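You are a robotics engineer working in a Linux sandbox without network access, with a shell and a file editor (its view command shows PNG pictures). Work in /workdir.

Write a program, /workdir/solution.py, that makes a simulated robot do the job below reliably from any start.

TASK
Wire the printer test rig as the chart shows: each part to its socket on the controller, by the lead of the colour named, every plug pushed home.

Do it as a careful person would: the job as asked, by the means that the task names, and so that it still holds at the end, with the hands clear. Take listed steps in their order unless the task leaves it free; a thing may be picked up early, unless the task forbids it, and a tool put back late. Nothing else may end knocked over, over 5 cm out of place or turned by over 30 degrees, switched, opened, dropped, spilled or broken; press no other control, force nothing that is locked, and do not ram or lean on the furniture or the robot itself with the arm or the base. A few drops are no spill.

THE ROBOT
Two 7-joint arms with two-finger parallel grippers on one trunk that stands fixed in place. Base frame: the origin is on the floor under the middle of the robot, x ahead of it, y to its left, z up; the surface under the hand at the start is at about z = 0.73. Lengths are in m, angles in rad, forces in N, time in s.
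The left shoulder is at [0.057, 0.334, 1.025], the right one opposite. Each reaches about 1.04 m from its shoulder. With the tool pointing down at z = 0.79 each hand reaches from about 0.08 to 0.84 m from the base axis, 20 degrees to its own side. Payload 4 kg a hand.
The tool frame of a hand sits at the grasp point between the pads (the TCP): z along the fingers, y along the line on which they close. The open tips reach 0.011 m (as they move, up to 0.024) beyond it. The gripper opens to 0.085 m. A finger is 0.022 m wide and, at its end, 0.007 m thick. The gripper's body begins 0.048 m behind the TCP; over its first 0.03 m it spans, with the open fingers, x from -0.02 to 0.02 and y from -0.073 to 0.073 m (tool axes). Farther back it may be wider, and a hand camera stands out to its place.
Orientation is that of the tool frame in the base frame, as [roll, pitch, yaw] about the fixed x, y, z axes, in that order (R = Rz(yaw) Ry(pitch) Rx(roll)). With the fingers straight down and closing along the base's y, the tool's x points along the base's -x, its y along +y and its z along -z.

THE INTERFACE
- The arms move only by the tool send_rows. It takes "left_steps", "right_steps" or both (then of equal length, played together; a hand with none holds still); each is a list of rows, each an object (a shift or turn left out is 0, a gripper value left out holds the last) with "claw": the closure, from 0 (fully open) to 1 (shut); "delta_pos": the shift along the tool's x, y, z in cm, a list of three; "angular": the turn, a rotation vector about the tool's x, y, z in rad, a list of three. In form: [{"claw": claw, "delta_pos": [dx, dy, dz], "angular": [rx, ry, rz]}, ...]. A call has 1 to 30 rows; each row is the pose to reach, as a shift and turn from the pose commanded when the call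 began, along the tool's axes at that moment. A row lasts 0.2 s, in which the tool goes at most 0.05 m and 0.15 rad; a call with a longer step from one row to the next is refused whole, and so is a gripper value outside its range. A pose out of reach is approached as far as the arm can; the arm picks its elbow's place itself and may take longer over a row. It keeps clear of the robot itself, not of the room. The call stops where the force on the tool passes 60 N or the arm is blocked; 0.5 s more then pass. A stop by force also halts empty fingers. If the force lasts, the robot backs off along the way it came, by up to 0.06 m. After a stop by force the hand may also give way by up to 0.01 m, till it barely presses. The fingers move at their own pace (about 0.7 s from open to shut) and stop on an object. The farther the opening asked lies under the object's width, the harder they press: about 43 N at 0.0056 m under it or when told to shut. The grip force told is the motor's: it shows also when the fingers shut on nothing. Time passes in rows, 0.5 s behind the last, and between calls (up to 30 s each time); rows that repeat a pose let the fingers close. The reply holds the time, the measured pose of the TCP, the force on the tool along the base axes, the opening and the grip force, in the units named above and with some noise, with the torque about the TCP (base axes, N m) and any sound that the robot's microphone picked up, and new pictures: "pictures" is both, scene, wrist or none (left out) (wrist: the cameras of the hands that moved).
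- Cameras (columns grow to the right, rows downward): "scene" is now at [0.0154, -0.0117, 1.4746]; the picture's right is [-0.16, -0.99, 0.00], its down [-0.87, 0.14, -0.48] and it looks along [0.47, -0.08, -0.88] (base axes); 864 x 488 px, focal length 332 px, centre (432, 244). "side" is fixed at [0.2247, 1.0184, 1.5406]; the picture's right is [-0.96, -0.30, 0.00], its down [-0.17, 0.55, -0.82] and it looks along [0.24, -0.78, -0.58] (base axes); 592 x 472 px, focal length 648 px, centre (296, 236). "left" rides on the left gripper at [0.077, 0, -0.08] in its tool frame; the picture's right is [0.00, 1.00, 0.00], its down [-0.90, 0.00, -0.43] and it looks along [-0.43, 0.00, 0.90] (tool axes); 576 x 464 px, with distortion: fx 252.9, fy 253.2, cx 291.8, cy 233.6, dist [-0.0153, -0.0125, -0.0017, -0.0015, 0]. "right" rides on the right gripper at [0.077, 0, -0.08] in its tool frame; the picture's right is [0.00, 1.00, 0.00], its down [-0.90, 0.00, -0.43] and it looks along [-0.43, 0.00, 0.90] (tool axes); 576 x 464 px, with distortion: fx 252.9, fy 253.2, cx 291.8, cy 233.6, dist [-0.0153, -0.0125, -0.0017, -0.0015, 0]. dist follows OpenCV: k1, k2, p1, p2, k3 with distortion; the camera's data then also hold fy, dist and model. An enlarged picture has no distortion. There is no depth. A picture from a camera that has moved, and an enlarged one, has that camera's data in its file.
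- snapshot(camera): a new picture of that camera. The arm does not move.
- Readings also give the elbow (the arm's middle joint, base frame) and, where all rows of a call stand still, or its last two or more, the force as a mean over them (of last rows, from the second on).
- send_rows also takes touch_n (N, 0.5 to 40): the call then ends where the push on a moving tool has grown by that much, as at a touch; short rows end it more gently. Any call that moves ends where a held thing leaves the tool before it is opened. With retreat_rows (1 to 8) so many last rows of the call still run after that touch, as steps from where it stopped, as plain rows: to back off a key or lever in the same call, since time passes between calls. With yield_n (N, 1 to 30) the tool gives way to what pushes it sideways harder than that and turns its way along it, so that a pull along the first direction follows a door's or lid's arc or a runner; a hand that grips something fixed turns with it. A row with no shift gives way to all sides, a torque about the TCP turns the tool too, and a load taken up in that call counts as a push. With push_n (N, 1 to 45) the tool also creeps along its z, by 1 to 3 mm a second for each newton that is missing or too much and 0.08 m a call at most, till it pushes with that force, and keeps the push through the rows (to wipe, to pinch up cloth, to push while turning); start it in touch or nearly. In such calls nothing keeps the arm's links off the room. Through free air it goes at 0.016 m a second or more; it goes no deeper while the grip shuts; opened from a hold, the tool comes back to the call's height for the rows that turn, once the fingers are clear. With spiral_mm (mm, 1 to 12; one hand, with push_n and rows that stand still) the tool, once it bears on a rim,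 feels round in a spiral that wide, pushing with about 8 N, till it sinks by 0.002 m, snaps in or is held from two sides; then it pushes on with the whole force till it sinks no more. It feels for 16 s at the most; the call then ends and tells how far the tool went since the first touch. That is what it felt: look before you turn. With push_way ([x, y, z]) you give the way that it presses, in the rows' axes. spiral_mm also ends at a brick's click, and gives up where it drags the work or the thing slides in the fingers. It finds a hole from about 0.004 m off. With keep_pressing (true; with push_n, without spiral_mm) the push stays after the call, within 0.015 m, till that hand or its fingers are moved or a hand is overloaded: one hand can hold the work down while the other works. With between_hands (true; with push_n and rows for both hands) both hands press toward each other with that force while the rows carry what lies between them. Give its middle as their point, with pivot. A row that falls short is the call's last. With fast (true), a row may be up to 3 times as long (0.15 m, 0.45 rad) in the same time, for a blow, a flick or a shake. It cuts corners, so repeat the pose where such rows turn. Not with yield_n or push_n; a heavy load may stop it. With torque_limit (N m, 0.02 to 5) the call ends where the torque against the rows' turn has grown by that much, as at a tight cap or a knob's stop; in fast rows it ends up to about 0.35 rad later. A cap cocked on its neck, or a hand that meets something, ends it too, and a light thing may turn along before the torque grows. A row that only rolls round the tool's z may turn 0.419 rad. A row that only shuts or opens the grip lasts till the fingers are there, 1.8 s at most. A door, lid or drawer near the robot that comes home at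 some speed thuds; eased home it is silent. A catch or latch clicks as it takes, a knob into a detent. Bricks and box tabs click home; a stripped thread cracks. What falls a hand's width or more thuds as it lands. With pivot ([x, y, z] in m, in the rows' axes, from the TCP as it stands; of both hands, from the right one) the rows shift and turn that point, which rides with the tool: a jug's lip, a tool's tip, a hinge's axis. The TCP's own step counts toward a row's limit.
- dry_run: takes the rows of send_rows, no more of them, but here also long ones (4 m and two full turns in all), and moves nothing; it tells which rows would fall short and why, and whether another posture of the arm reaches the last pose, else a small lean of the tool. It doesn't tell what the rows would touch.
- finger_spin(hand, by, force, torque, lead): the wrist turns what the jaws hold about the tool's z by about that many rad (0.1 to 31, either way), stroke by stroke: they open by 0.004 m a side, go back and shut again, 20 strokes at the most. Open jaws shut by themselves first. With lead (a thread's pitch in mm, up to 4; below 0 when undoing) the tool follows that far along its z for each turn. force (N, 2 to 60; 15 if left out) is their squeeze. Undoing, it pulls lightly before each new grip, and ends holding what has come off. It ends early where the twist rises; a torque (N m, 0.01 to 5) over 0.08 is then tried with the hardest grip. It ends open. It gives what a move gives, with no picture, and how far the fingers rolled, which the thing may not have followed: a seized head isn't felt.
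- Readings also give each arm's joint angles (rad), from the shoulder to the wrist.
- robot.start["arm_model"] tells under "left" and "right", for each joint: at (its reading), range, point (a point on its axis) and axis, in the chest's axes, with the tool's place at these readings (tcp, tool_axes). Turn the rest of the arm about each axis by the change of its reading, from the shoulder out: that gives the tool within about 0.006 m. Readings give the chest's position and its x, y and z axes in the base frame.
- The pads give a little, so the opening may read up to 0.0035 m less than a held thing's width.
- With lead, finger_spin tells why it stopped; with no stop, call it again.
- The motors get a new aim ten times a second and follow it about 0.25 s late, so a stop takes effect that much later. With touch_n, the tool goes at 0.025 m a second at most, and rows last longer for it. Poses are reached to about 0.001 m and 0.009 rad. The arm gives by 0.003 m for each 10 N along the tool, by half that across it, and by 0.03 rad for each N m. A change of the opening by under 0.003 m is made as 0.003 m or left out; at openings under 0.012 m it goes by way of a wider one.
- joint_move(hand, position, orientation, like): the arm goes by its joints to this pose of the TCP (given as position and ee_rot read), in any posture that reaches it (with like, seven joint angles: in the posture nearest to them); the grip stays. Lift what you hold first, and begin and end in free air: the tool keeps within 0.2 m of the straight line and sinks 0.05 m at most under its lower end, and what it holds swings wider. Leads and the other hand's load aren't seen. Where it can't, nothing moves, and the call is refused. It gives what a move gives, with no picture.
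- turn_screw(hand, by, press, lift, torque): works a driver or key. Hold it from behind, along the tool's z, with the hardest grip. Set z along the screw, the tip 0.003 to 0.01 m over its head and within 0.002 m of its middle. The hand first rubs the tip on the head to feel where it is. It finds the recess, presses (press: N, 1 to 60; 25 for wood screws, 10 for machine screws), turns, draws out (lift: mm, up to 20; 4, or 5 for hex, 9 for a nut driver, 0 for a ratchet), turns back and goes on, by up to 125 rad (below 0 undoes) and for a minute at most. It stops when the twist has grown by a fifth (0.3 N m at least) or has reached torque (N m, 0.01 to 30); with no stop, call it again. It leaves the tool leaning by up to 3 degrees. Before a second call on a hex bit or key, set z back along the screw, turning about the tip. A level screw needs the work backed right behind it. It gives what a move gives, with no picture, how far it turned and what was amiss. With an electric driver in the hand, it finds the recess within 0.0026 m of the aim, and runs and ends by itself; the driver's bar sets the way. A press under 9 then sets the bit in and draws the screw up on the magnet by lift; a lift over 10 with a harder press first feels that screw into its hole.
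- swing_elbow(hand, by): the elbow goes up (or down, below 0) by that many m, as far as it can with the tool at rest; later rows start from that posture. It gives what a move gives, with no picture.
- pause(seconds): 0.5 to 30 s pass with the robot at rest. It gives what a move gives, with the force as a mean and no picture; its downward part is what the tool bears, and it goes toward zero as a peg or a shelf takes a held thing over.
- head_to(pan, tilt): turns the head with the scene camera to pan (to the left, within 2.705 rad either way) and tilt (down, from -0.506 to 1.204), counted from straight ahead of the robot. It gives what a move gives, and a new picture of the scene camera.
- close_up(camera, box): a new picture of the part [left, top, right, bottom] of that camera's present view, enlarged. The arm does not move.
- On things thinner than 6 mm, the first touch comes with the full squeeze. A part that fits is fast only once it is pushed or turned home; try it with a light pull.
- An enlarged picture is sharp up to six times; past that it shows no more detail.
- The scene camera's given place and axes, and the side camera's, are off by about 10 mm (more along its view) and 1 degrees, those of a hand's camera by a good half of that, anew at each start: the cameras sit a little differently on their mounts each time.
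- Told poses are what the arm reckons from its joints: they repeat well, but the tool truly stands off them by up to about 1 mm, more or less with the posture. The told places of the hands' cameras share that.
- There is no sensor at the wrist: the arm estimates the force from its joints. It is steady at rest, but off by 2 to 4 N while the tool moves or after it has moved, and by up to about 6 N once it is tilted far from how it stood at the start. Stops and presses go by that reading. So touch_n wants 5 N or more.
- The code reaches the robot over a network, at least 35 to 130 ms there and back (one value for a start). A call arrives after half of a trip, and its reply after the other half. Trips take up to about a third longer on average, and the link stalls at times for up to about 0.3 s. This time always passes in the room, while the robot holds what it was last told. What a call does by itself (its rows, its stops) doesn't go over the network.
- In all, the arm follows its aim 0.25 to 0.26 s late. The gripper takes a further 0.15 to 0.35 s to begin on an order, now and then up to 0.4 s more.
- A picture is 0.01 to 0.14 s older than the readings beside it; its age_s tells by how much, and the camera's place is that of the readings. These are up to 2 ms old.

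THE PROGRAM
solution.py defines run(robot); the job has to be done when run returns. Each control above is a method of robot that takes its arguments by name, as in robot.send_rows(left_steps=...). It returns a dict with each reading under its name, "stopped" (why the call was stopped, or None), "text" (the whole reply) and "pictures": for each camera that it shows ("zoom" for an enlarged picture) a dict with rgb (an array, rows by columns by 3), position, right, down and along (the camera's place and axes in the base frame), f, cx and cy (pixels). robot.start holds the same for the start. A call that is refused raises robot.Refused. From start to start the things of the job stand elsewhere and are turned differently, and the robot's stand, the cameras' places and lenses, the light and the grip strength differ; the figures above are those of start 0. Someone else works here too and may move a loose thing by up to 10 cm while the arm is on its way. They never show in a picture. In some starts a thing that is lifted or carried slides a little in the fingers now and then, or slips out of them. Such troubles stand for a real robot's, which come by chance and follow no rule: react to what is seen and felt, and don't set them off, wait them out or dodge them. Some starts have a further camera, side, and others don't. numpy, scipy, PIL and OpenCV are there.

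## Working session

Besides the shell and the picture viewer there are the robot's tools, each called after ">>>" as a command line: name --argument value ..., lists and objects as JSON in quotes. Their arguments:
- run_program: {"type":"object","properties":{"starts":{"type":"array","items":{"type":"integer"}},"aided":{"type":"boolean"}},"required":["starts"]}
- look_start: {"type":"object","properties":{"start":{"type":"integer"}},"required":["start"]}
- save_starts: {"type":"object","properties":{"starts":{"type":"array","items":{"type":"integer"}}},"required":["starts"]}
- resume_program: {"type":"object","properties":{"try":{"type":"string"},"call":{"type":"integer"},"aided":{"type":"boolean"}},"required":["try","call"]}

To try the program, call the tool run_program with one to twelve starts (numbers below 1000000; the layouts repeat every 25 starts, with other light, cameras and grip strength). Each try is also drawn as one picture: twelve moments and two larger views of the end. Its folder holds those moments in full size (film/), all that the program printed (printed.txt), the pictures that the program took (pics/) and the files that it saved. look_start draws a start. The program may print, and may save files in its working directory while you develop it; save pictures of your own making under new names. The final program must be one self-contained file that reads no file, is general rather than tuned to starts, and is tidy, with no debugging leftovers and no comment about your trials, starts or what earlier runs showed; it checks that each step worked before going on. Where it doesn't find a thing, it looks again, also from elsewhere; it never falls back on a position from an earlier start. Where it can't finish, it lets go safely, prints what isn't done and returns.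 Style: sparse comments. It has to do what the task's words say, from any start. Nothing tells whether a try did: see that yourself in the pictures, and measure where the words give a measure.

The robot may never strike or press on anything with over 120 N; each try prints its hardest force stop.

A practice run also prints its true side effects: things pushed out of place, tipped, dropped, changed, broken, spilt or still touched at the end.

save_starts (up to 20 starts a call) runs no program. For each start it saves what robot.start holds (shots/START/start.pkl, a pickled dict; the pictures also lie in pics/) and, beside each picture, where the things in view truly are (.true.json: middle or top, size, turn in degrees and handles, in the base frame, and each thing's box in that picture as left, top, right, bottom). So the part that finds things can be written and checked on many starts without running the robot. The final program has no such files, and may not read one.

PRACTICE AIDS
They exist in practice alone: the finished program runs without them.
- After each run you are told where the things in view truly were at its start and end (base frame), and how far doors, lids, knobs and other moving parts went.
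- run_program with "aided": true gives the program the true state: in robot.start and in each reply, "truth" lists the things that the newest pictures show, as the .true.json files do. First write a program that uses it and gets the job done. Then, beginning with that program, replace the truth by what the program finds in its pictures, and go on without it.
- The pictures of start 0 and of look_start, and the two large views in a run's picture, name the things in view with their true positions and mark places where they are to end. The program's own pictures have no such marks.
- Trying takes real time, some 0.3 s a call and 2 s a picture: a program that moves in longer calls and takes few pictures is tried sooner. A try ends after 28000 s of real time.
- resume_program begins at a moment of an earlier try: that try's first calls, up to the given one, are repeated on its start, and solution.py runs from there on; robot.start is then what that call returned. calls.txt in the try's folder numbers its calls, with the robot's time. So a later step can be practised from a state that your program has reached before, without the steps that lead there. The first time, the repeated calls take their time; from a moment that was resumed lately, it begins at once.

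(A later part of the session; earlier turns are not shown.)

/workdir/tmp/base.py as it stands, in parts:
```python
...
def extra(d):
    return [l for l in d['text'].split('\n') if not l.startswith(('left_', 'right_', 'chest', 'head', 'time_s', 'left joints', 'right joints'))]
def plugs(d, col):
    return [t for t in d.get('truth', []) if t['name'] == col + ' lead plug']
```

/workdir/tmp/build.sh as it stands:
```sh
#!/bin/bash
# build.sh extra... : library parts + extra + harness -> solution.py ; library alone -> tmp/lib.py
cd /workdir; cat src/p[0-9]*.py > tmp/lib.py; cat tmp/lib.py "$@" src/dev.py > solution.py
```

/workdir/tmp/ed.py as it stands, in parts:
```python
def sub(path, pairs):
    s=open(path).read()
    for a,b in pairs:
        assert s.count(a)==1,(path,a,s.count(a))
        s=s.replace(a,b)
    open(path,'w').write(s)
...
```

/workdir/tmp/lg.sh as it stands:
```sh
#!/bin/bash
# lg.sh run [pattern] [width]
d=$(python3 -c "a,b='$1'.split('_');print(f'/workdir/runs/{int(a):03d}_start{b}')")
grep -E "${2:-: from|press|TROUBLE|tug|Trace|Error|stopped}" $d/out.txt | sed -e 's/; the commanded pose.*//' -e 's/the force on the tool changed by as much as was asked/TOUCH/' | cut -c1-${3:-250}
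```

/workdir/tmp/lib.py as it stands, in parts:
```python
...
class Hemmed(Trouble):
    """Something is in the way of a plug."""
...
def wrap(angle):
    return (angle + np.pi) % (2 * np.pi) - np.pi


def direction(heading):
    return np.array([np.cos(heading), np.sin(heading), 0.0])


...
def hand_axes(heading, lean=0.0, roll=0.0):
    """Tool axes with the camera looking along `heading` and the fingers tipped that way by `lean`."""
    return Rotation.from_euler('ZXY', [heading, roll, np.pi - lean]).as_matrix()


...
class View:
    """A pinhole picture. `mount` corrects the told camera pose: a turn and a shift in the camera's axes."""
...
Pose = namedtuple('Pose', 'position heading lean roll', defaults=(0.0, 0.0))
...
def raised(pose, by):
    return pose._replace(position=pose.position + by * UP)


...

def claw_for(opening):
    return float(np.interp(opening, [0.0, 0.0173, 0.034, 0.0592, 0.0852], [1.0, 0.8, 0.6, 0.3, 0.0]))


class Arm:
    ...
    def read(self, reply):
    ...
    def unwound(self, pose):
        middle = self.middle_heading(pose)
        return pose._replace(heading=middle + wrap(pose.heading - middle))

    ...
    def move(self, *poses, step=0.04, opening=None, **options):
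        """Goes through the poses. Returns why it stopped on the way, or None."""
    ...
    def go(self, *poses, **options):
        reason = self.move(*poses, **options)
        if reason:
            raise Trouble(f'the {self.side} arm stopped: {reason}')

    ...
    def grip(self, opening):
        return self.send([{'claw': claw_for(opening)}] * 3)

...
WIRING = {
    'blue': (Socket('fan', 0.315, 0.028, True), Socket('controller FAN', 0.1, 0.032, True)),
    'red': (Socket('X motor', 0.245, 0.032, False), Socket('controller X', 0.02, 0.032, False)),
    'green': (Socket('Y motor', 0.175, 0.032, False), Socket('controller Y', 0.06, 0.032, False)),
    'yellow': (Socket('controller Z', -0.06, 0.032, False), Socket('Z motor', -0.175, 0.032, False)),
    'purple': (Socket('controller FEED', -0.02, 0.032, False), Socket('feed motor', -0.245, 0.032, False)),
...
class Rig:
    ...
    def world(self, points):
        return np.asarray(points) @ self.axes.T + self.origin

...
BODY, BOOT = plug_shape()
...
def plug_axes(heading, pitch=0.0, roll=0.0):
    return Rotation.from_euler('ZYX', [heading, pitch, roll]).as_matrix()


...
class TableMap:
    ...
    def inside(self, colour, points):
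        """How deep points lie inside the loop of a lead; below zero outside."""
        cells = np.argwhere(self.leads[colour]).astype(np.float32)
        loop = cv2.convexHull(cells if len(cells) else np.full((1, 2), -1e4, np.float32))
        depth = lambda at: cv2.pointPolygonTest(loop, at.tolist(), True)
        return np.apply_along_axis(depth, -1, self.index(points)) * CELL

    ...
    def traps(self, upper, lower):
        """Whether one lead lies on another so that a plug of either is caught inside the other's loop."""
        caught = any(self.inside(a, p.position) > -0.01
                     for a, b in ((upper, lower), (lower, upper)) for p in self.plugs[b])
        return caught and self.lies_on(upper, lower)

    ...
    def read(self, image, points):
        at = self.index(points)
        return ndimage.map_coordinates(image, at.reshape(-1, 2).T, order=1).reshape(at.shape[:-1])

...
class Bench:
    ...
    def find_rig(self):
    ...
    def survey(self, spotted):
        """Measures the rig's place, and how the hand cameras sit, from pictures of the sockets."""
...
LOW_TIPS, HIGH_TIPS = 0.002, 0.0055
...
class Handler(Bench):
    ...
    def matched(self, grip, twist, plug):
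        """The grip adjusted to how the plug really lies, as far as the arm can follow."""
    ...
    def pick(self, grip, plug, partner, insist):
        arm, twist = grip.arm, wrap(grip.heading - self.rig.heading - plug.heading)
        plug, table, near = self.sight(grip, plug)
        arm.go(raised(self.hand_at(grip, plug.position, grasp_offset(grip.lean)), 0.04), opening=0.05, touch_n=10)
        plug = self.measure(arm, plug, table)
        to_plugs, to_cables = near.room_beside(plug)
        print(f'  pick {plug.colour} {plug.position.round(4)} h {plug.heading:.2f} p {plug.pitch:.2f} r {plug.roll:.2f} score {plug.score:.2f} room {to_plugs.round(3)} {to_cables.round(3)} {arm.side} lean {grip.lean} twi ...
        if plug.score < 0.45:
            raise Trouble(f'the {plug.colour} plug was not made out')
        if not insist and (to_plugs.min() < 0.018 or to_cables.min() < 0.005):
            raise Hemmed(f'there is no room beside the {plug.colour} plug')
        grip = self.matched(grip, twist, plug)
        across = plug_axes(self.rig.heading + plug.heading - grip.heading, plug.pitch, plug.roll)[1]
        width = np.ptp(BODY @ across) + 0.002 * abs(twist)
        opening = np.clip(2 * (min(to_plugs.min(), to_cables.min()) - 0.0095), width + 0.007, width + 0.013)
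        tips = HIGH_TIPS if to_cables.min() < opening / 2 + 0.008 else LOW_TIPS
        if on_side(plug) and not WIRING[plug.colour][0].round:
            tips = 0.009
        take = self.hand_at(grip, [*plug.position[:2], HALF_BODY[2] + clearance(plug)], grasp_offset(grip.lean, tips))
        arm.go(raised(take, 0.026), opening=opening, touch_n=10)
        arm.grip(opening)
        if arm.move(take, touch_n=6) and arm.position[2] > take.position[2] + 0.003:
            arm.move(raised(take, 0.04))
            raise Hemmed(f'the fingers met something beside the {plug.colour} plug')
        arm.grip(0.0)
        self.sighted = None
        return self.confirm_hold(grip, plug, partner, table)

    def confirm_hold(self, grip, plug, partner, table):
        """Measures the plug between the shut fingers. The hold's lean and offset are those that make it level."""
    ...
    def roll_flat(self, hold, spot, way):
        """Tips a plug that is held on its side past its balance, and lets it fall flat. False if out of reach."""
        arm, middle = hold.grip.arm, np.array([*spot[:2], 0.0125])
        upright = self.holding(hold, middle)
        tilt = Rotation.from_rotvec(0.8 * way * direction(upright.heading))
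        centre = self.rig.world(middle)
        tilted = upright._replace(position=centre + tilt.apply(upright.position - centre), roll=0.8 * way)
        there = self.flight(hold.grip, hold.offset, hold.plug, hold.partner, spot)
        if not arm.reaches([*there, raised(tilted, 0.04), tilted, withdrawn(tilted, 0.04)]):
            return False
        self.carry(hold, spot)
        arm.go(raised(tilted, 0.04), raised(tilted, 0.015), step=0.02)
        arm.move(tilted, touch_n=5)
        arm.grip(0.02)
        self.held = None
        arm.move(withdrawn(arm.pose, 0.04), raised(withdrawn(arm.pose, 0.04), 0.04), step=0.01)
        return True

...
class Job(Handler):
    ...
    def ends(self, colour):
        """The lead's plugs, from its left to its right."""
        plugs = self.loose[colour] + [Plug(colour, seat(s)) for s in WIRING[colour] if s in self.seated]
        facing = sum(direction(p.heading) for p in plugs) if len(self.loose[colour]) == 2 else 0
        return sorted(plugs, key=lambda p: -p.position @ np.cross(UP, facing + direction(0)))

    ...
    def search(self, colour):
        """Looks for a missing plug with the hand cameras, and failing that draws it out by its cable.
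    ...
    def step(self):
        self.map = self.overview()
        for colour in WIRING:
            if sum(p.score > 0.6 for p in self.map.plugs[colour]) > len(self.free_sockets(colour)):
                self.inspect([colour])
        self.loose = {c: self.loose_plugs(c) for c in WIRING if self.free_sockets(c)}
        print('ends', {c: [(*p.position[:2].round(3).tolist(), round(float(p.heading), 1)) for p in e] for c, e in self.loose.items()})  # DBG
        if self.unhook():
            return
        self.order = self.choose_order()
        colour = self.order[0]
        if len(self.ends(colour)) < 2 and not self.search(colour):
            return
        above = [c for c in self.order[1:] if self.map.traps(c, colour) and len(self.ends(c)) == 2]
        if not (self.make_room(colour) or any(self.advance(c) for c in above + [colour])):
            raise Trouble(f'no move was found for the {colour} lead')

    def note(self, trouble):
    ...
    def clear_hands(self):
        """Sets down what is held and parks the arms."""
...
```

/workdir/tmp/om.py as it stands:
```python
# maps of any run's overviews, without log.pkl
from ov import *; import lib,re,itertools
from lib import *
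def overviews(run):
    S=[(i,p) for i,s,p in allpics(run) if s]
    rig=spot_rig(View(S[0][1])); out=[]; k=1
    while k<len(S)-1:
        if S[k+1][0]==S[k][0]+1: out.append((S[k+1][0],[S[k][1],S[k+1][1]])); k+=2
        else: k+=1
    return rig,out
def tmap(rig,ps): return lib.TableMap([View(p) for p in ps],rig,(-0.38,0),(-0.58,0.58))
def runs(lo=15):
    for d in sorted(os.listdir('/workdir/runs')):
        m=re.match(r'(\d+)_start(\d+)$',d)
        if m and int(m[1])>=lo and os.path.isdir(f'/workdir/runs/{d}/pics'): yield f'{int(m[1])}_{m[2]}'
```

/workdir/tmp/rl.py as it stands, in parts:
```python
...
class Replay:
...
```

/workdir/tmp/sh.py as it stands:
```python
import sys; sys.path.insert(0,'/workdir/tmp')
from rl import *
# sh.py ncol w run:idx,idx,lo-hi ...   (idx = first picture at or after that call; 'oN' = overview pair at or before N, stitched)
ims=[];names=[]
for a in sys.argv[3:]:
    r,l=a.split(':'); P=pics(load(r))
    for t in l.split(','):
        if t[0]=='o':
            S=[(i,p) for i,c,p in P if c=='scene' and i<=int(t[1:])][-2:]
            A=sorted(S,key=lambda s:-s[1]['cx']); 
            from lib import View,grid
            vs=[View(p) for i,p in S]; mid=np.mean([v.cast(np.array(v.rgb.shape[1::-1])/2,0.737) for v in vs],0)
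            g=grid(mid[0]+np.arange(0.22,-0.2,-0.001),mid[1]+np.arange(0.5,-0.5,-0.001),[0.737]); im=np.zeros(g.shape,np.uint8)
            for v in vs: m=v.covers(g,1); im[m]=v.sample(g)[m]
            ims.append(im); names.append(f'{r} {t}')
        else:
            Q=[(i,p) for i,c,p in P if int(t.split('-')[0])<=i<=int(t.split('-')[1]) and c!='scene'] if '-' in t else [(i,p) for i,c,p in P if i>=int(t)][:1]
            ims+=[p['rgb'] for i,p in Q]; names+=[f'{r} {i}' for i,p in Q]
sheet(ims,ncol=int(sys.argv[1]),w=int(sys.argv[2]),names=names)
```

```bash
cd /workdir/tmp; for r in 28_131 28_88 28_78; do echo $r; bash lg.sh $r ": from|TROUBLE|hop|tug" 110; done | cut -c1-110 | grep -v "controller\|motor\|heater\|to fan"
cat > q9.py <<'EOF'
from om import *
import ast
for run in runs(21):
    a,b=run.split('_'); f=f'/workdir/runs/{int(a):03d}_start{b}/out.txt'
    if not os.path.exists(f): continue
    L=open(f).read().split('\n')
    idx=[i for i,l in enumerate(L) if l.startswith('ends')]
    try: rig,O=overviews(run)
    except Exception: continue
    # overviews precede 'ends' lines one to one when the counts agree
    O2=O[1:]
    if len(O2)-1!=len(idx): print(run,'count',len(O2),len(idx)); continue
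    for (i,ps),k,k2 in zip(O2,idx,idx[1:]+[len(L)]):
        act=next((l for l in L[k:k2] if ': from' in l and 'order' in l),None)
        if not act: continue
        c=act.split(':')[0]; order=act.split('order ')[1].strip()
        if c[0]!=order[0] or len(order)==1: continue
        E=ast.literal_eval(L[k][5:])
        # cheap pre-check
        if not any(np.hypot(p[0]-q[0],p[1]-q[1])<0.13 for p in E[c] for o in E if o!=c for q in E[o]): continue
        m=tmap(rig,ps)
        up=[o for o in E if o!=c and m.traps(o,c)]
        if up: print(run,i,c,up,[m.traps(c,o) for o in up],[[round(float(m.inside(o,p.position)),3) for p in m.plugs[c]] for o in up],act[:70],flush=True)
EOF
timeout 560 python3 q9.py
```

```text
28_131
blue: from [-0.106 -0.135] hop to [-0.14 -0.2 ] h -0.13 call 43
orange: from [-0.151  0.168] to [-0.21  0.15] cost 2.23 call 62 order rgbpyo
orange: from [-0.135  0.24 ] to [-0.19  0.21] cost 1.41 call 82 order rgbpyo
purple: from [-0.097 -0.243] to [-0.07  -0.315] cost 7.41 call 246 order bpyo
purple: from [-0.091 -0.167] to [-0.07  -0.255] cost 8.00 call 266 order bpyo
blue: from [-0.14  -0.201] to [-0.13 -0.12] cost 3.55 call 286 order bpyo
orange: from [-0.198  0.139] to [-0.19 -0.03] cost 4.68 call 509 order o
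orange: from [-0.196  0.17 ] to [-0.21   0.045] cost 3.48 call 529 order o
28_88
purple: from [-0.081 -0.164] hop to [-0.126 -0.072] h 0.26 call 43
orange: from [-0.121  0.242] to [-0.19  0.24] cost 2.23 call 62 order rgbpyo
orange: from [-0.137  0.168] to [-0.19  0.18] cost 1.10 call 82 order rgbpyo
orange: from [-0.19  0.18] to [-0.17  0.  ] cost 4.92 call 470 order o
orange: from [-0.184  0.206] to [-0.21   0.075] cost 3.94 call 490 order o
28_78
red: from [-0.124  0.039] hop to [-0.169 -0.024] h -0.59 call 43
blue: from [-0.149 -0.082] to [-0.09 -0.12] cost 5.59 call 62 order rbpyog
blue: from [-0.09 -0.12] to [-0.09 -0.18] cost 6.01 call 82 order rbpyog
orange: from [-0.122  0.245] to [-0.17   0.285] cost 2.54 call 102 order rbpyog
orange: from [-0.149  0.174] to [-0.19   0.195] cost 1.31 call 122 order rbpyog
blue: from [-0.092 -0.109] to [-0.09 -0.03] cost 6.62 call 256 order bpyog
orange: from [-0.189  0.195] to [-0.17   0.045] cost 7.43 call 461 order og
orange: from [-0.169  0.046] to [-0.15   0.015] cost 6.17 call 481 order og
orange: from [-0.185  0.208] to [-0.19   0.075] cost 4.54 call 501 order og
23_181 453 blue ['purple'] [True] [[-0.005]] blue: from [-0.073 -0.127] to fan cost 1.43 call 410 order bpyog
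23_181 483 blue ['purple'] [True] [[-0.001]] blue: from [-0.087 -0.12 ] to fan cost 1.64 call 438 order bpyog
24_378 count 25 25
26_13 count 16 17
27_106 278 blue ['purple'] [False] [[-0.1, -0.015]] blue: from [-0.061 -0.206] to [-0.07 -0.12] cost 4.48 call 245 order b
27_106 320 blue ['purple'] [False] [[-0.016, -0.1]] blue: from [-0.123 -0.053] to [-0.09  -0.015] cost 6.13 call 284 order
27_106 341 blue ['purple'] [False] [[-0.131, -0.011]] blue: from [-0.065 -0.201] to [-0.13 -0.09] cost 3.68 call 304 order b
27_81 count 25 25
28_131 count 20 20
```

```bash
cd /workdir/tmp; bash lg.sh 27_106 "pick purple|grip open|mono" 200 | sed -n 28,52p; bash lg.sh 22_59 "pick|grip open|TROUBLE" 200 | grep -B2 -A4 "open 0.02[1-9]"; sed -n 1,58p ../src/p1_base.py; grep -h " pick " ../runs/02*/out.txt | python3 -c "
import sys,re,numpy as np
r=np.array([float(re.search(r' r (\S+)',l)[1]) for l in sys.stdin]); s=np.abs((r+np.pi/4)%(np.pi/2)-np.pi/4); print(len(r),np.histogram(s,[0,0.01,0.1,0.2,0.3,0.4,0.5,0.6,0.8])[0])"
```

```text
  mono [-0.1183 -0.0558  0.0129] h -1.68 p 0.34 r 0.51 score 0.95
  pick purple [-0.1177 -0.0543  0.0154] h -1.69 p 0.37 r 0.50 score 0.94 room [0.06 0.06] [0.06 0.06] right lean 0.1 twist 0.00
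  grip open 0.0224 F [-2.82 -1.15 -1.24] offset [-12.9   1.6  14.8] score 0.34 dh -0.022
  mono [-0.1191 -0.0556  0.0127] h -1.68 p 0.33 r 0.48 score 0.95
  pick purple [-0.1187 -0.0548  0.0146] h -1.69 p 0.36 r 0.50 score 0.94 room [0.06 0.06] [0.057 0.06 ] right lean -0.1 twist 0.00
  grip open 0.0224 F [-1.16 -3.1  -0.34] offset [-8.1  1.8 15.9] score 0.39 dh -0.021
  mono [-0.1202 -0.0565  0.0129] h -1.68 p 0.34 r 0.50 score 0.94
  pick purple [-0.1194 -0.0548  0.0154] h -1.69 p 0.36 r 0.49 score 0.94 room [0.06 0.06] [0.06 0.06] right lean 0.2 twist 0.00
  grip open 0.0224 F [ 0.38 -1.21  0.08] offset [-12.2   1.4  13.8] score 0.33 dh -0.023
  mono [-0.1209 -0.0565  0.0126] h -1.69 p 0.33 r 0.46 score 0.96
  pick purple [-0.1202 -0.055   0.0147] h -1.70 p 0.35 r 0.46 score 0.94 room [0.06 0.06] [0.051 0.06 ] right lean 0.3 twist 0.00
  grip open 0.022 F [-2.91 -1.7  -1.08] offset [-9.5  0.6 13.4] score 0.27 dh -0.014
  mono [-0.1218 -0.056   0.0128] h -1.69 p 0.35 r 0.47 score 0.95
  pick purple [-0.1216 -0.0554  0.0137] h -1.70 p 0.35 r 0.47 score 0.93 room [0.06 0.06] [0.06 0.06] right lean 0.0 twist 0.00
  grip open 0.022 F [-1.32 -2.96 -0.01] offset [-10.6   1.9  15.5] score 0.40 dh -0.037
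  mono [-0.1226 -0.0562  0.0127] h -1.70 p 0.34 r 0.46 score 0.95
  pick purple [-0.122  -0.055   0.0146] h -1.71 p 0.36 r 0.46 score 0.93 room [0.06 0.06] [0.06 0.06] right lean 0.1 twist 0.00
  grip open 0.022 F [ 0.44 -1.83 -0.11] offset [-12.4   2.1  13.9] score 0.39 dh -0.037
  mono [-0.1231 -0.0562  0.0126] h -1.71 p 0.32 r 0.47 score 0.95
  pick purple [-0.1227 -0.0554  0.0145] h -1.72 p 0.35 r 0.45 score 0.95 room [0.06 0.06] [0.057 0.06 ] right lean -0.1 twist 0.00
  grip open 0.0224 F [-1.5  -2.41  0.11] offset [-8.5  1.9 16.4] score 0.42 dh -0.027
  mono [-0.1244 -0.0566  0.0125] h -1.70 p 0.33 r 0.45 score 0.94
  pick purple [-0.1238 -0.0555  0.0143] h -1.72 p 0.34 r 0.45 score 0.94 room [0.06 0.06] [0.06 0.06] right lean 0.2 twist 0.00
  grip open 0.022 F [-2.5  -1.34  1.38] offset [-10.3   1.6  14.8] score 0.31 dh -0.019
  mono [-0.1255 -0.0567  0.0126] h -1.71 p 0.34 r 0.44 score 0.95
TROUBLE injected call 372 
  pick blue [-0.0429  0.3095  0.0116] h 0.58 p 0.02 r 0.99 score 0.93 room [0.06 0.06] [0.06 0.06] right lean 0.0 twist 0.00
  grip open 0.0211 F [1.56 1.32 1.51] offset [-4.4 -0.1 18.9] score 0.31 dh -0.006
TROUBLE the blue plug was not gripped call 392 
  pick blue [-0.0436  0.3095  0.0119] h 0.59 p 0.01 r 0.99 score 0.94 room [0.06 0.06] [0.06 0.06] right lean 0.0 twist 0.00
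  grip open 0.0211 F [2.48 1.98 2.17] offset [-4.8 -0.1 19.7] score 0.33 dh -0.004
TROUBLE the blue plug was not gripped call 412 
  pick blue [-0.0878  0.2321  0.0112] h 1.25 p 0.30 r 0.00 score 0.94 room [0.06 0.06] [0.06  0.007] right lean 0.0 twist 0.00
  grip open 0.0185 F [ 1.53 -0.98 -0.91] offset [-6.8  0.5 22. ] score 0.62 dh 0.002
  pick purple [-0.1016 -0.2347  0.007 ] h 0.34 p 0.00 r 0.00 score 0.95 room [0.06  0.057] [0.06 0.06] left lean 0.0 twist 0.00
"""Wires the printer test rig: each lead is walked to its part and its controller socket, one plug at a time."""
import itertools
from collections import namedtuple

import cv2
import numpy as np
from scipy import ndimage
from scipy.optimize import least_squares
from scipy.spatial.transform import Rotation

TABLE = 0.73
UP = np.array([0.0, 0.0, 1.0])


class Trouble(Exception):
    """A step did not work."""


class Hemmed(Trouble):
    """Something is in the way of a plug."""


class Missing(Trouble):
    """A plug is not where it was seen."""


def wrap(angle):
    return (angle + np.pi) % (2 * np.pi) - np.pi


def direction(heading):
    return np.array([np.cos(heading), np.sin(heading), 0.0])


def turned(heading):
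    return Rotation.from_rotvec(heading * UP).as_matrix()


def hand_axes(heading, lean=0.0, roll=0.0):
    """Tool axes with the camera looking along `heading` and the fingers tipped that way by `lean`."""
    return Rotation.from_euler('ZXY', [heading, roll, np.pi - lean]).as_matrix()


# ---------------------------------------------------------------- cameras

class View:
    """A pinhole picture. `mount` corrects the told camera pose: a turn and a shift in the camera's axes."""

    def __init__(self, picture, mount=None):
        self.rgb = picture.get('rgb')
        self.f = picture['f']
        self.centre = np.array([picture['cx'], picture['cy']]) - 0.5
        u, _, vt = np.linalg.svd(np.column_stack([picture['right'], picture['down'], picture['along']]))
        self.told = u @ vt, np.array(picture['position'], float)
        self.remount(np.zeros(6) if mount is None else mount)

    def remount(self, mount):
        axes, position = self.told
777 [694  42   6   5   8  13   6   3]
```

```bash
cd /workdir/tmp; cat > x.py <<'EOF'
from ed import *
sub('/workdir/src/p7_plan.py',[
("""        above = [c for c in self.order[1:] if self.map.traps(c, colour) and len(self.ends(c)) == 2]
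""","""        above = [c for c in self.order[1:]
                 if self.map.traps(c, colour) and not self.map.traps(colour, c) and len(self.ends(c)) == 2]
""")])
sub('/workdir/src/p1_base.py',[
("""def claw_for(opening):""","""def swung(pose, centre, turn):
    \"\"\"The pose after the hand has turned about a point by a rotation vector.\"\"\"
    turn = Rotation.from_rotvec(turn)
    heading, roll, tilt = (turn * Rotation.from_matrix(hand_axes(*pose[1:]))).as_euler('ZXY')
    heading = pose.heading + wrap(heading - pose.heading)
    return Pose(centre + turn.apply(pose.position - centre), heading, wrap(np.pi - tilt), roll)


def claw_for(opening):""")])
sub('/workdir/src/p6_hand.py',[
("""        tilt = Rotation.from_rotvec(0.8 * way * direction(upright.heading))
        centre = self.rig.world(middle)
        tilted = upright._replace(position=centre + tilt.apply(upright.position - centre), roll=0.8 * way)
""","""        tilted = swung(upright, self.rig.world(middle), 0.8 * way * direction(upright.heading))
"""),
("""        grip = self.matched(grip, twist, plug)
        across = plug_axes(self.rig.heading + plug.heading - grip.heading, plug.pitch, plug.roll)[1]
        width = np.ptp(BODY @ across) + 0.002 * abs(twist)
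        opening = np.clip(2 * (min(to_plugs.min(), to_cables.min()) - 0.0095), width + 0.007, width + 0.013)
        tips = HIGH_TIPS if to_cables.min() < opening / 2 + 0.008 else LOW_TIPS
""","""        grip, skew = self.matched(grip, twist, plug), wrap(4 * plug.roll) / 4
        cant = 0.7 * skew if abs(skew) > 0.35 else 0.0  # upright jaws would catch a plug on its edge by the corners
        plug = plug._replace(roll=plug.roll - cant)
        across = plug_axes(self.rig.heading + plug.heading - grip.heading, plug.pitch, plug.roll)[1]
        width = np.ptp(BODY @ across) + 0.002 * abs(twist)
        opening = np.clip(2 * (min(to_plugs.min(), to_cables.min()) - 0.0095), width + 0.007, width + 0.013)
        tips = HIGH_TIPS if cant or to_cables.min() < opening / 2 + 0.008 else LOW_TIPS
"""),
("""        arm.go(raised(take, 0.026), opening=opening, touch_n=10)
        arm.grip(opening)
        if arm.move(take, touch_n=6) and arm.position[2] > take.position[2] + 0.003:
            arm.move(raised(take, 0.04))
            raise Hemmed(f'the fingers met something beside the {plug.colour} plug')
        arm.grip(0.0)
        self.sighted = None
        return self.confirm_hold(grip, plug, partner, table)
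""","""        self.close_on(arm, plug, take, cant, opening)
        self.sighted = None
        return self.confirm_hold(grip, plug, partner, table)

    def close_on(self, arm, plug, take, cant, opening):
        \"\"\"Shuts the fingers on a plug, with the hand canted about the plug's long axis, and rights the hand.\"\"\"
        turn = cant * plug_axes(self.rig.heading + plug.heading, plug.pitch)[:, 0]
        low, near, clear = (swung(raised(take, by), self.rig.world(plug.position), turn) for by in (0, 0.026, 0.04))
        arm.go(near, opening=opening, touch_n=10)
        arm.grip(opening)
        if arm.move(low, touch_n=6) and arm.position[2] > low.position[2] + 0.003:
            arm.move(clear)
            raise Hemmed(f'the fingers met something beside the {plug.colour} plug')
        arm.grip(0.0)
        if cant:
            arm.move(take)
"""),
])
EOF
python3 x.py; cat > t31.py <<'EOF'

def run(robot):
    j = Job(robot)
    j.survey(j.find_rig())
    j.seated = {s for c in ('red', 'green', 'blue', 'yellow') for s in WIRING[c]} | {WIRING['purple'][0]}
    print([s.name for s in j.seated])
    for _ in range(2):
        j.attempt = None
        try:
            j.step()
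        except Trouble as t:
            print('TROUBLE', t, 'call', robot.n); j.note(t); j.clear_hands()
    print('done')
EOF
cd ..; bash tmp/build.sh tmp/t31.py; cd tmp; python3 -c "
from lib import *
print(WIRING['purple'])
p=Pose(np.array([.5,.1,.8]),4.0,0.3,0.0); print(swung(p,np.array([.5,.1,.78]),np.zeros(3))); print(swung(p._replace(lean=-0.3),np.array([.5,.1,.78]),0.8*direction(4.0)))"; sed -n 566,574p ../runs/027_start106/calls.txt | cut -c1-150
```

```text
(Socket(name='controller FEED', y=-0.02, z=0.032, round=False), Socket(name='feed motor', y=-0.245, z=0.032, round=False))
Pose(position=array([0.5, 0.1, 0.8]), heading=np.float64(4.0), lean=np.float64(0.2999999999999998), roll=np.float64(0.0))
Pose(position=array([0.48914206, 0.1093779 , 0.79393413]), heading=np.float64(4.0), lean=np.float64(-0.3000000000000007), roll=np.float64(0.8000000000000003))
566 915.5 s send_rows
567 916.9 s send_rows
568 918.0 s send_rows
569 922.4 s send_rows
570 922.4 s close_up
571 922.5 s close_up
572 923.9 s dry_run
573 927.7 s send_rows
574 927.7 s close_up
```

>>> resume_program --try "runs/027_start106" --call 569

```text
start 106: the program ran to its end; ended at 922 s after 0 calls; force stops 0; side effects: none; picture: runs/029_start106/film.png
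truly, at the start (base frame, m): blue test lead middle [0.485, -0.153, 0.734]; blue lead plug middle [0.572, -0.082, 0.737], turned -68.0 degrees; blue lead plug middle [0.584, -0.165, 0.738], turned -71.0 degrees; red test lead middle [0.478, 0.018, 0.733]; red lead plug middle [0.581, 0.049, 0.737], turned -94.0 degrees; red lead plug middle [0.575, -0.027, 0.737], turned -94.0 degrees; green test lead middle [0.405, 0.328, 0.733]; green lead plug middle [0.512, 0.319, 0.737], turned -115.0 degrees; green lead plug middle [0.479, 0.25, 0.737], turned -115.0 degrees; yellow test lead middle [0.437, -0.31, 0.733]; yellow lead plug middle [0.542, -0.324, 0.737], turned -118.0 degrees; yellow lead plug middle [0.507, -0.391, 0.737], turned -118.0 degrees; purple test lead middle [0.497, -0.228, 0.734]; purple lead plug middle [0.598, -0.197, 0.737], turned -95.0 degrees; purple lead plug middle [0.595, -0.273, 0.737], turned -94.0 degrees; orange test lead middle [0.452, 0.197, 0.733]
truly, at the end (base frame, m): blue test lead middle [0.633, 0.141, 0.771]; blue lead plug middle [0.677, 0.069, 0.762], turned 93.0 degrees; blue lead plug middle [0.677, 0.284, 0.758], turned -86.0 degrees; red test lead middle [0.599, 0.104, 0.744]; red lead plug middle [0.679, 0.214, 0.762], turned -89.0 degrees; red lead plug middle [0.679, -0.01, 0.762], turned -91.0 degrees; green test lead middle [0.595, 0.083, 0.748]; green lead plug middle [0.679, 0.03, 0.762], turned -90.0 degrees; green lead plug middle [0.679, 0.144, 0.762], turned -89.0 degrees; yellow test lead middle [0.597, -0.147, 0.748]; yellow lead plug middle [0.679, -0.205, 0.762], turned -90.0 degrees; yellow lead plug middle [0.679, -0.09, 0.762], turned -90.0 degrees; purple test lead middle [0.635, -0.019, 0.779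]; purple lead plug middle [0.573, -0.088, 0.744], turned 161.0 degrees; purple lead plug middle [0.679, -0.05, 0.762], turned -91.0 degrees; orange test lead middle [0.404, 0.159, 0.733]
KeyError: 'left'
```

```bash
cd /workdir/tmp; sed -i "s/^    j = Job(robot)/    first = robot.snapshot(camera='scene')\n    robot.start = {**robot.start, **first, 'pictures': dict(first['pictures'])}\n    for c in ('left', 'right'): robot.start['pictures'].update(robot.snapshot(camera=c)['pictures'])\n    j = Job(robot)/" t31.py; cd ..; bash tmp/build.sh tmp/t31.py
```

```text
(no output)
```

>>> resume_program --try "runs/027_start106" --call 569

```text
start 106: the program ran to its end; ended at 965 s after 41 calls; force stops 0; side effects: none; picture: runs/030_start106/film.png
truly, at the start (base frame, m): blue test lead middle [0.485, -0.153, 0.734]; blue lead plug middle [0.572, -0.082, 0.737], turned -68.0 degrees; blue lead plug middle [0.584, -0.165, 0.738], turned -71.0 degrees; red test lead middle [0.478, 0.018, 0.733]; red lead plug middle [0.581, 0.049, 0.737], turned -94.0 degrees; red lead plug middle [0.575, -0.027, 0.737], turned -94.0 degrees; green test lead middle [0.405, 0.328, 0.733]; green lead plug middle [0.512, 0.319, 0.737], turned -115.0 degrees; green lead plug middle [0.479, 0.25, 0.737], turned -115.0 degrees; yellow test lead middle [0.437, -0.31, 0.733]; yellow lead plug middle [0.542, -0.324, 0.737], turned -118.0 degrees; yellow lead plug middle [0.507, -0.391, 0.737], turned -118.0 degrees; purple test lead middle [0.497, -0.228, 0.734]; purple lead plug middle [0.598, -0.197, 0.737], turned -95.0 degrees; purple lead plug middle [0.595, -0.273, 0.737], turned -94.0 degrees; orange test lead middle [0.452, 0.197, 0.733]
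truly, at the end (base frame, m): blue test lead middle [0.633, 0.141, 0.771]; blue lead plug middle [0.677, 0.069, 0.762], turned 93.0 degrees; blue lead plug middle [0.677, 0.284, 0.758], turned -86.0 degrees; red test lead middle [0.599, 0.104, 0.744]; red lead plug middle [0.679, 0.214, 0.762], turned -89.0 degrees; red lead plug middle [0.679, -0.01, 0.762], turned -91.0 degrees; green test lead middle [0.595, 0.083, 0.748]; green lead plug middle [0.679, 0.03, 0.762], turned -90.0 degrees; green lead plug middle [0.679, 0.144, 0.762], turned -89.0 degrees; yellow test lead middle [0.597, -0.147, 0.748]; yellow lead plug middle [0.679, -0.205, 0.762], turned -90.0 degrees; yellow lead plug middle [0.679, -0.09, 0.762], turned -90.0 degrees; purple test lead middle [0.635, -0.019, 0.779]; purple lead plug middle [0.573, -0.088, 0.744], turned 161.0 degrees; purple lead plug middle [0.679, -0.05, 0.762], turned -91.0 degrees; orange test lead middle [0.404, 0.159, 0.733]
<run_path>.Trouble: the sockets were not found
```

```bash
cd /workdir/tmp; cat rl.py eq.py | head -70; cat ../src/p5_bench.py
```

```text
import pickle,glob,cv2,numpy as np,os
def rundir(n):
    a,b=str(n).split('_'); return f'/workdir/runs/{int(a):03d}_start{b}'
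class Lazy(dict):
    def get(s,k,d=None): return s[k] if k=='rgb' or k in s else d
    def __missing__(s,k):
        if k=='rgb': return np.ascontiguousarray(cv2.imread(s['file'])[...,::-1])
        raise KeyError(k)
def load(n):
    d=rundir(n); out=[]; f=open(d+'/log.pkl','rb')
    while True:
        try: out.append(pickle.load(f))
        except EOFError: break
    files=sorted(glob.glob(d+'/pics/*.png'),key=lambda x:(int(os.path.basename(x).split('_')[0]),x))
    by={}
    for x in files: by.setdefault(os.path.basename(x).split('_',1)[1][:-4],[]).append(x)
    for i,(name,kw,e) in enumerate(out):
        if isinstance(e,dict) and e.get('pictures'):
            for k in e['pictures']:
                e['pictures'][k]=Lazy(e['pictures'][k],file=by[k].pop(0) if by.get(k) else None)
    return out
def pics(L): return [(i,kw.get('camera','scene'),p) for i,(n,kw,e) in enumerate(L) if i and isinstance(e,dict) for p in (e.get('pictures') or {}).values()]
def sheet(ims,out='/workdir/tmp/a.png',ncol=3,w=576,names=None):
    o=[]
    for k,im in enumerate(ims):
        if im.ndim==2: im=np.dstack([im]*3)
        if im.dtype!=np.uint8: im=np.clip(im*255,0,255).astype(np.uint8)
        h=int(im.shape[0]*w/im.shape[1]); im=cv2.resize(np.ascontiguousarray(im[...,::-1]),(w,h),interpolation=cv2.INTER_AREA if w<im.shape[1] else cv2.INTER_LINEAR)
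        if names: cv2.putText(im,str(names[k]),(4,14),0,0.5,(0,0,255),1)
        o.append(im)
    H=max(i.shape[0] for i in o)
    o=[np.pad(i,((0,H-i.shape[0]),(0,0),(0,0))) for i in o]
    while len(o)%ncol: o.append(np.zeros_like(o[0]))
    cv2.imwrite(out,np.vstack([np.hstack(o[i:i+ncol]) for i in range(0,len(o),ncol)]))
class Done(BaseException): pass
class Replay:
    class Refused(Exception): pass
    def __init__(s,n): s.L=load(n); s.start=s.L[0][2]; s.n=0
    def __getattr__(s,name):
        def call(**kw):
            s.n+=1
            if s.n>=len(s.L) or s.L[s.n][0]!=name: raise Done(f'{s.n} {name}')
            e=s.L[s.n][2]
            if isinstance(e,str): raise s.Refused(e)
            return e
        return call
if __name__=='__main__':
    import sys
    L=load(sys.argv[1]); P={i:p for i,c,p in pics(L)}
    if len(sys.argv)==2: print([(i,c) for i,c,p in pics(L)])
    else:
        idx=[]
        for a in sys.argv[4:]:
            if '-' in a: lo,hi=map(int,a.split('-')); idx+=[i for i in P if lo<=i<=hi]
            else: idx.append(int(a))
        sheet([P[i]['rgb'] for i in idx],ncol=int(sys.argv[2]),w=int(sys.argv[3]),names=idx)
import sys,pickle,time; sys.path.insert(0,'/workdir/tmp')
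from rl import *
class Stop(BaseException): pass
def flat(x):
    if isinstance(x,dict): return [v for k in sorted(x) for v in flat(x[k])]
    if isinstance(x,(list,tuple,np.ndarray)): return [v for y in x for v in flat(y)]
    return [float(x)] if not isinstance(x,str) else []
class R:
    class Refused(Exception): pass
    def __init__(s,L): s.L=L; s.start=L[0][2]; s.n=0; s.worst=0
    def __getattr__(s,name):
        def call(**kw):
            s.n+=1
            if s.n>=len(s.L) or s.L[s.n][0]!=name: raise Stop(f'diverged at {s.n}/{len(s.L)} {name}')

# ---------------------------------------------------------------- looking round

GAZES = ((0, 0.9), (0, 0.7), (0, 1.1), (0.4, 0.9), (-0.4, 0.9))


class Bench:
    """Knows where the rig is, and takes the arms to and from the table in front of it."""

    def __init__(self, robot):
        self.robot = robot
        self.arms = [Arm(robot, side) for side in ('left', 'right')]
        self.rig = self.scene = None
        self.scene_mount = None
        self.gazes = itertools.cycle(GAZES)
        self.seated = set()

    def waypoint(self, arm, pose):
        x, y, _ = self.rig.local(0.8 * pose.position + 0.2 * arm.home.position)
        return pose._replace(position=self.rig.world([min(x, -0.05), y, 0.19]))

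    def route(self, arm, pose):
        at_home = np.linalg.norm(arm.position - arm.home.position) < 0.03
        return [self.waypoint(arm, pose), pose] if at_home else [pose]

    def park(self, arm):
        if np.linalg.norm(arm.position - arm.home.position) < 0.03:
            return
        if arm.opening < 0.022:
            arm.grip(0.028)
        if self.rig is None:
            return arm.take_home_posture()
        level = arm.pose._replace(roll=0.0)
        lifted = level._replace(position=np.r_[arm.position[:2], max(arm.position[2], TABLE + 0.1)])
        arm.move(lifted, self.waypoint(arm, level), arm.home)
        if np.linalg.norm(arm.position - arm.home.position) > 0.02 or np.abs(arm.joints - PARK_JOINTS).max() > 0.5:
            arm.take_home_posture()

    def attitudes(self, point, headings, leans):
        """Ways to have a hand at a point of the rig frame, as (arm, pose), the nearer arm first."""
        place = self.rig.world(point)
        nearest = sorted(self.arms, key=lambda arm: np.linalg.norm(arm.shoulder - place))
        return [(arm, arm.unwound(Pose(place, self.rig.heading + heading, lean)))
                for lean, arm, heading in itertools.product(leans, nearest, headings)]

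    def approach(self, arm, first, *rest):
        """Brings the hand to the first pose, provided that it can go on through the rest."""
        if not arm.reaches([*self.route(arm, first), *rest]):
            return False
        for other in self.arms:
            if other is not arm:
                self.park(other)
        level = np.r_[arm.position[:2], max(arm.position[2], TABLE + 0.12)]
        arm.go(arm.pose._replace(position=level), *self.route(arm, first), opening=0.05)
        return True

    def hover(self, point, leans, height):
        for arm, pose in self.attitudes(point, [0.0], leans):
            if self.approach(arm, withdrawn(pose, height)):
                return arm
        raise Trouble('no arm reaches a place on the table')

    def find_rig(self):
        for arm in self.arms:
            arm.take_home_posture()
        for pan, tilt in itertools.islice(self.gazes, len(GAZES)):
            self.scene = View(self.robot.head_to(pan=pan, tilt=tilt)['pictures']['scene'])
            ahead = self.scene.cast(self.scene.centre, TABLE)
            area = ahead + box_corners((-0.3, 0.35), (-0.6, 0.6), [0])
            spotted = spot_rig(View(enlarged(self.robot, 'scene', self.scene, area)))
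            if spotted is not None:
                self.rig = Rig(*self.scene.cast(self.scene.project(spotted.origin), TABLE)[:2], spotted.heading)
                return spotted
        raise Trouble('the rig was not found')

    def view_sockets(self, arm, point, swings, leans, whole=False):
        """A hand camera's picture of the sockets from the first of these hand attitudes that is in reach."""
        for swing, lean in itertools.product(swings, leans):
            pose = arm.unwound(Pose(self.rig.world(point), self.rig.heading + arm.sign * swing, lean))
            if arm.reaches(self.route(arm, pose)):
                arm.go(*self.route(arm, pose), opening=0.085)
                middle = self.rig.local(pose.position + 0.04 * direction(pose.heading))[1]
                half = 0.4 if whole else 0.11
                return [(arm, arm.look(self.rig.world(box_corners([0], (middle - half, middle + half), (0.01, 0.05)))))]
        return []

    def survey(self, spotted):
        """Measures the rig's place, and how the hand cameras sit, from pictures of the sockets."""
        views, wide = [], []
        for arm in self.arms:
            arm.mount = np.zeros(6)
            side = np.sign(self.rig.local(arm.home.position)[1])
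            first = self.view_sockets(arm, [-0.06, 0.1 * side, 0.14], [0, 0.3], [0.15, 0.3, 0, 0.45, -0.15], whole=True)
            for _, view in first:
                shown = snap_to_sockets(view, self.rig)
                if not views:
                    self.rig = Rig(*shown.origin[:2], shown.heading)
                arm.mount = fit_mount(view, self.rig.world(HOLES), view.project(shown.world(HOLES)))
                wide.append(view)
            views += first
            leans = [0, 0.15, 0.3, -0.15, 0.45]
            views += self.view_sockets(arm, [-0.05, 0.1 * side, 0.11], [0.7], leans)
            views += self.view_sockets(arm, [-0.05, 0.1 * side, 0.11], [-0.7, -0.35, -0.15], leans)
            views += self.view_sockets(arm, [-0.05, 0.18 * side, 0.085], [0, 0.3], [0.35, 0.2, 0, -0.15])
            views += self.view_sockets(arm, [-0.045, 0.27 * side, 0.09], [0, 0.3], leans)
            self.park(arm)
        for reach in (0.012, 0.012, 0.008, 0.008):
            self.rig, agreeing = adjust(self.rig, self.arms, views, reach)
            print('survey', agreeing, self.rig.origin.round(4), round(self.rig.heading, 4))  # DBG
        if min(agreeing) < 8:
            raise Trouble('the sockets were not found')
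        self.align_scene(spotted, wide)

    def align_scene(self, spotted, wide):
        """Corrects the scene camera's pose by where it spotted the rig, then by plugs that the hands saw too."""
        points = list(self.rig.world(CONTROLLER[1::2]))
        pixels = list(self.scene.project(spotted.world(CONTROLLER[1::2])))
        self.scene_mount = fit_mount(self.scene, points, pixels)
        shown = self.overview().plugs
        for view in wide:
            for plug in itertools.chain(*TableMap([view], self.rig, (-0.3, 0), (-0.45, 0.45)).plugs.values()):
                other = min(shown[plug.colour], key=lambda p: apart(p, plug), default=None)
                if other and apart(plug, other) < 0.04 and min(plug.score, other.score) > 0.65:
                    points.append(self.rig.world(plug.position))
                    pixels.append(self.scene.project(self.rig.world(other.position)))
        self.scene_mount = fit_mount(self.scene, points, pixels)
        print('scene', len(points), self.scene_mount.round(3), np.abs(self.scene.project(points) - pixels).max().round(1))  # DBG

    def overview(self):
        for arm in self.arms:
            self.park(arm)
        halves = [self.rig.world(box_corners((-0.36, 0), ys, [0])) for ys in ((-0.56, 0.01), (-0.01, 0.56))]
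        tiles = [View(enlarged(self.robot, 'scene', self.scene, half), self.scene_mount) for half in halves]
        return TableMap(tiles, self.rig, (-0.38, 0), (-0.58, 0.58), self.seated)

    def map_around(self, arm, point, half):
        """The table round a point of the rig frame, by the hand camera."""
        view = arm.look(self.rig.world(point + box_corners((-half, half), (-half, half), [0])))
        x, y, _ = point
        return view, TableMap([view], self.rig, (x - half, min(x + half, 0)), (y - half, y + half), self.seated)
```

```bash
cd /workdir/tmp; cat > cal.py <<'EOF'
# cal.py run : prints an extra.py head that restores that run's calibration for resume_program
import sys; from rl import *; import lib; from lib import *
R=Replay(sys.argv[1]); j=Job(R); j.survey(j.find_rig())
sc={k:(np.array(v).tolist()) for k,v in dict(f=j.scene.f,cx=j.scene.centre[0]+.5,cy=j.scene.centre[1]+.5,position=j.scene.told[1],right=j.scene.told[0][:,0],down=j.scene.told[0][:,1],along=j.scene.told[0][:,2]).items()}
open('cal_head.py','w').write(f'''

def restored(robot):
    first = robot.snapshot(camera='scene')
    robot.start = {{**robot.start, **first, 'pictures': dict(first['pictures'])}}
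    for c in ('left', 'right'): robot.start['pictures'].update(robot.snapshot(camera=c)['pictures'])
    j = Job(robot)
    j.rig = Rig({j.rig.origin[0]}, {j.rig.origin[1]}, {j.rig.heading})
    j.scene_mount = np.array({j.scene_mount.tolist()})
    j.scene = View(first['pictures']['scene'], j.scene_mount)
    for a, m in zip(j.arms, {[a.mount.tolist() for a in j.arms]}):
        a.mount = np.array(m); a.heading = a.unwound(a.pose).heading; a.read(robot.start)
    return j
''')
EOF
python3 cal.py 27_106; cat > t31.py <<'EOF'

def run(robot):
    j = restored(robot)
    j.seated = {s for c in ('red', 'green', 'blue', 'yellow') for s in WIRING[c]} | {WIRING['purple'][0]}
    for _ in range(3):
        j.attempt = None
        try:
            j.step()
        except Trouble as t:
            print('TROUBLE', t, 'call', robot.n); j.note(t); j.clear_hands()
    print('done')
EOF
cd ..; bash tmp/build.sh tmp/cal_head.py tmp/t31.py
```

```text
survey [np.int64(23), np.int64(22)] [ 0.6896 -0.0303  0.73  ] 0.0
survey [np.int64(24), np.int64(22)] [ 0.6896 -0.0303  0.73  ] -0.0
survey [np.int64(24), np.int64(22)] [ 0.6896 -0.0303  0.73  ] -0.0
survey [np.int64(24), np.int64(22)] [ 0.6896 -0.0303  0.73  ] -0.0
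scene 17 [-0.001 -0.004 -0.002 -0.006 -0.003  0.006] 0.5
```

>>> resume_program --try "runs/027_start106" --call 569

```text
start 106: the program ran to its end; ended at 1068 s after 81 calls; force stops 0; side effects: none; picture: runs/031_start106/film.png
truly, at the start (base frame, m): blue test lead middle [0.485, -0.153, 0.734]; blue lead plug middle [0.572, -0.082, 0.737], turned -68.0 degrees; blue lead plug middle [0.584, -0.165, 0.738], turned -71.0 degrees; red test lead middle [0.478, 0.018, 0.733]; red lead plug middle [0.581, 0.049, 0.737], turned -94.0 degrees; red lead plug middle [0.575, -0.027, 0.737], turned -94.0 degrees; green test lead middle [0.405, 0.328, 0.733]; green lead plug middle [0.512, 0.319, 0.737], turned -115.0 degrees; green lead plug middle [0.479, 0.25, 0.737], turned -115.0 degrees; yellow test lead middle [0.437, -0.31, 0.733]; yellow lead plug middle [0.542, -0.324, 0.737], turned -118.0 degrees; yellow lead plug middle [0.507, -0.391, 0.737], turned -118.0 degrees; purple test lead middle [0.497, -0.228, 0.734]; purple lead plug middle [0.598, -0.197, 0.737], turned -95.0 degrees; purple lead plug middle [0.595, -0.273, 0.737], turned -94.0 degrees; orange test lead middle [0.452, 0.197, 0.733]
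truly, at the end (base frame, m): blue test lead middle [0.635, 0.139, 0.771]; blue lead plug middle [0.677, 0.069, 0.762], turned 93.0 degrees; blue lead plug middle [0.677, 0.283, 0.758], turned -86.0 degrees; red test lead middle [0.599, 0.104, 0.744]; red lead plug middle [0.679, 0.214, 0.762], turned -89.0 degrees; red lead plug middle [0.679, -0.01, 0.762], turned -91.0 degrees; green test lead middle [0.595, 0.083, 0.748]; green lead plug middle [0.679, 0.03, 0.762], turned -90.0 degrees; green lead plug middle [0.679, 0.144, 0.762], turned -89.0 degrees; yellow test lead middle [0.597, -0.147, 0.748]; yellow lead plug middle [0.679, -0.205, 0.762], turned -90.0 degrees; yellow lead plug middle [0.679, -0.09, 0.762], turned -90.0 degrees; purple test lead middle [0.593, -0.018, 0.789]; purple lead plug middle [0.54, -0.088, 0.741], turned 35.0 degrees; purple lead plug middle [0.679, -0.05, 0.762], turned -92.0 degrees; orange test lead middle [0.404, 0.159, 0.733]
done
```

```bash
cd /workdir/tmp; bash lg.sh 31_106 "from|pick|grip open|TROUBLE|carried|tug|line|press" 200; python3 sh.py 4 400 31_106:5-81
```

```text
purple: from [-0.112 -0.057] to feed motor cost 1.06 call 6 order po
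  pick purple [-0.117  -0.0545  0.0145] h -1.70 p 0.36 r 0.51 score 0.93 room [0.06 0.06] [0.056 0.06 ] right lean 0.0 twist 0.00
  grip open 0.0184 F [-1.7 -3.3 -1.7] offset [-9.   0.8 19.3] score 0.59 dh -0.005
   # 23 send_rows stopped in row 14 (right hand): TOUCH
  carried stopped in row 14 (right hand): TOUCH
TROUBLE the purple lead was held up on the way call 28
purple: from [-0.134 -0.057] to feed motor cost 1.06 call 34 order po
  pick purple [-0.1365 -0.0538  0.0115] h -1.51 p 0.12 r 1.55 score 0.92 room [0.038 0.06 ] [0.04 0.06] right lean 0.0 twist 0.00
  grip open 0.014 F [-1.12 -2.18 -1.52] offset [-6.4  0.9 23.3] score 0.77 dh 0.011
   # 50 send_rows stopped in row 14 (right hand): TOUCH
  carried stopped in row 14 (right hand): TOUCH
TROUBLE the purple lead was held up on the way call 55
purple: from [-0.145 -0.059] to feed motor cost 1.13 call 59 order po
  pick purple [-0.147  -0.0555  0.0088] h -1.24 p 0.02 r -0.11 score 0.94 room [0.05 0.06] [0.024 0.06 ] right lean 0.1 twist 0.00
  grip open 0.018 F [-2.96  0.12  0.59] offset [-3.6  1.  19.8] score 0.66 dh -0.005
   # 75 send_rows stopped in row 13 (right hand): TOUCH
  carried stopped in row 13 (right hand): TOUCH
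TROUBLE the purple lead was held up on the way call 80
```

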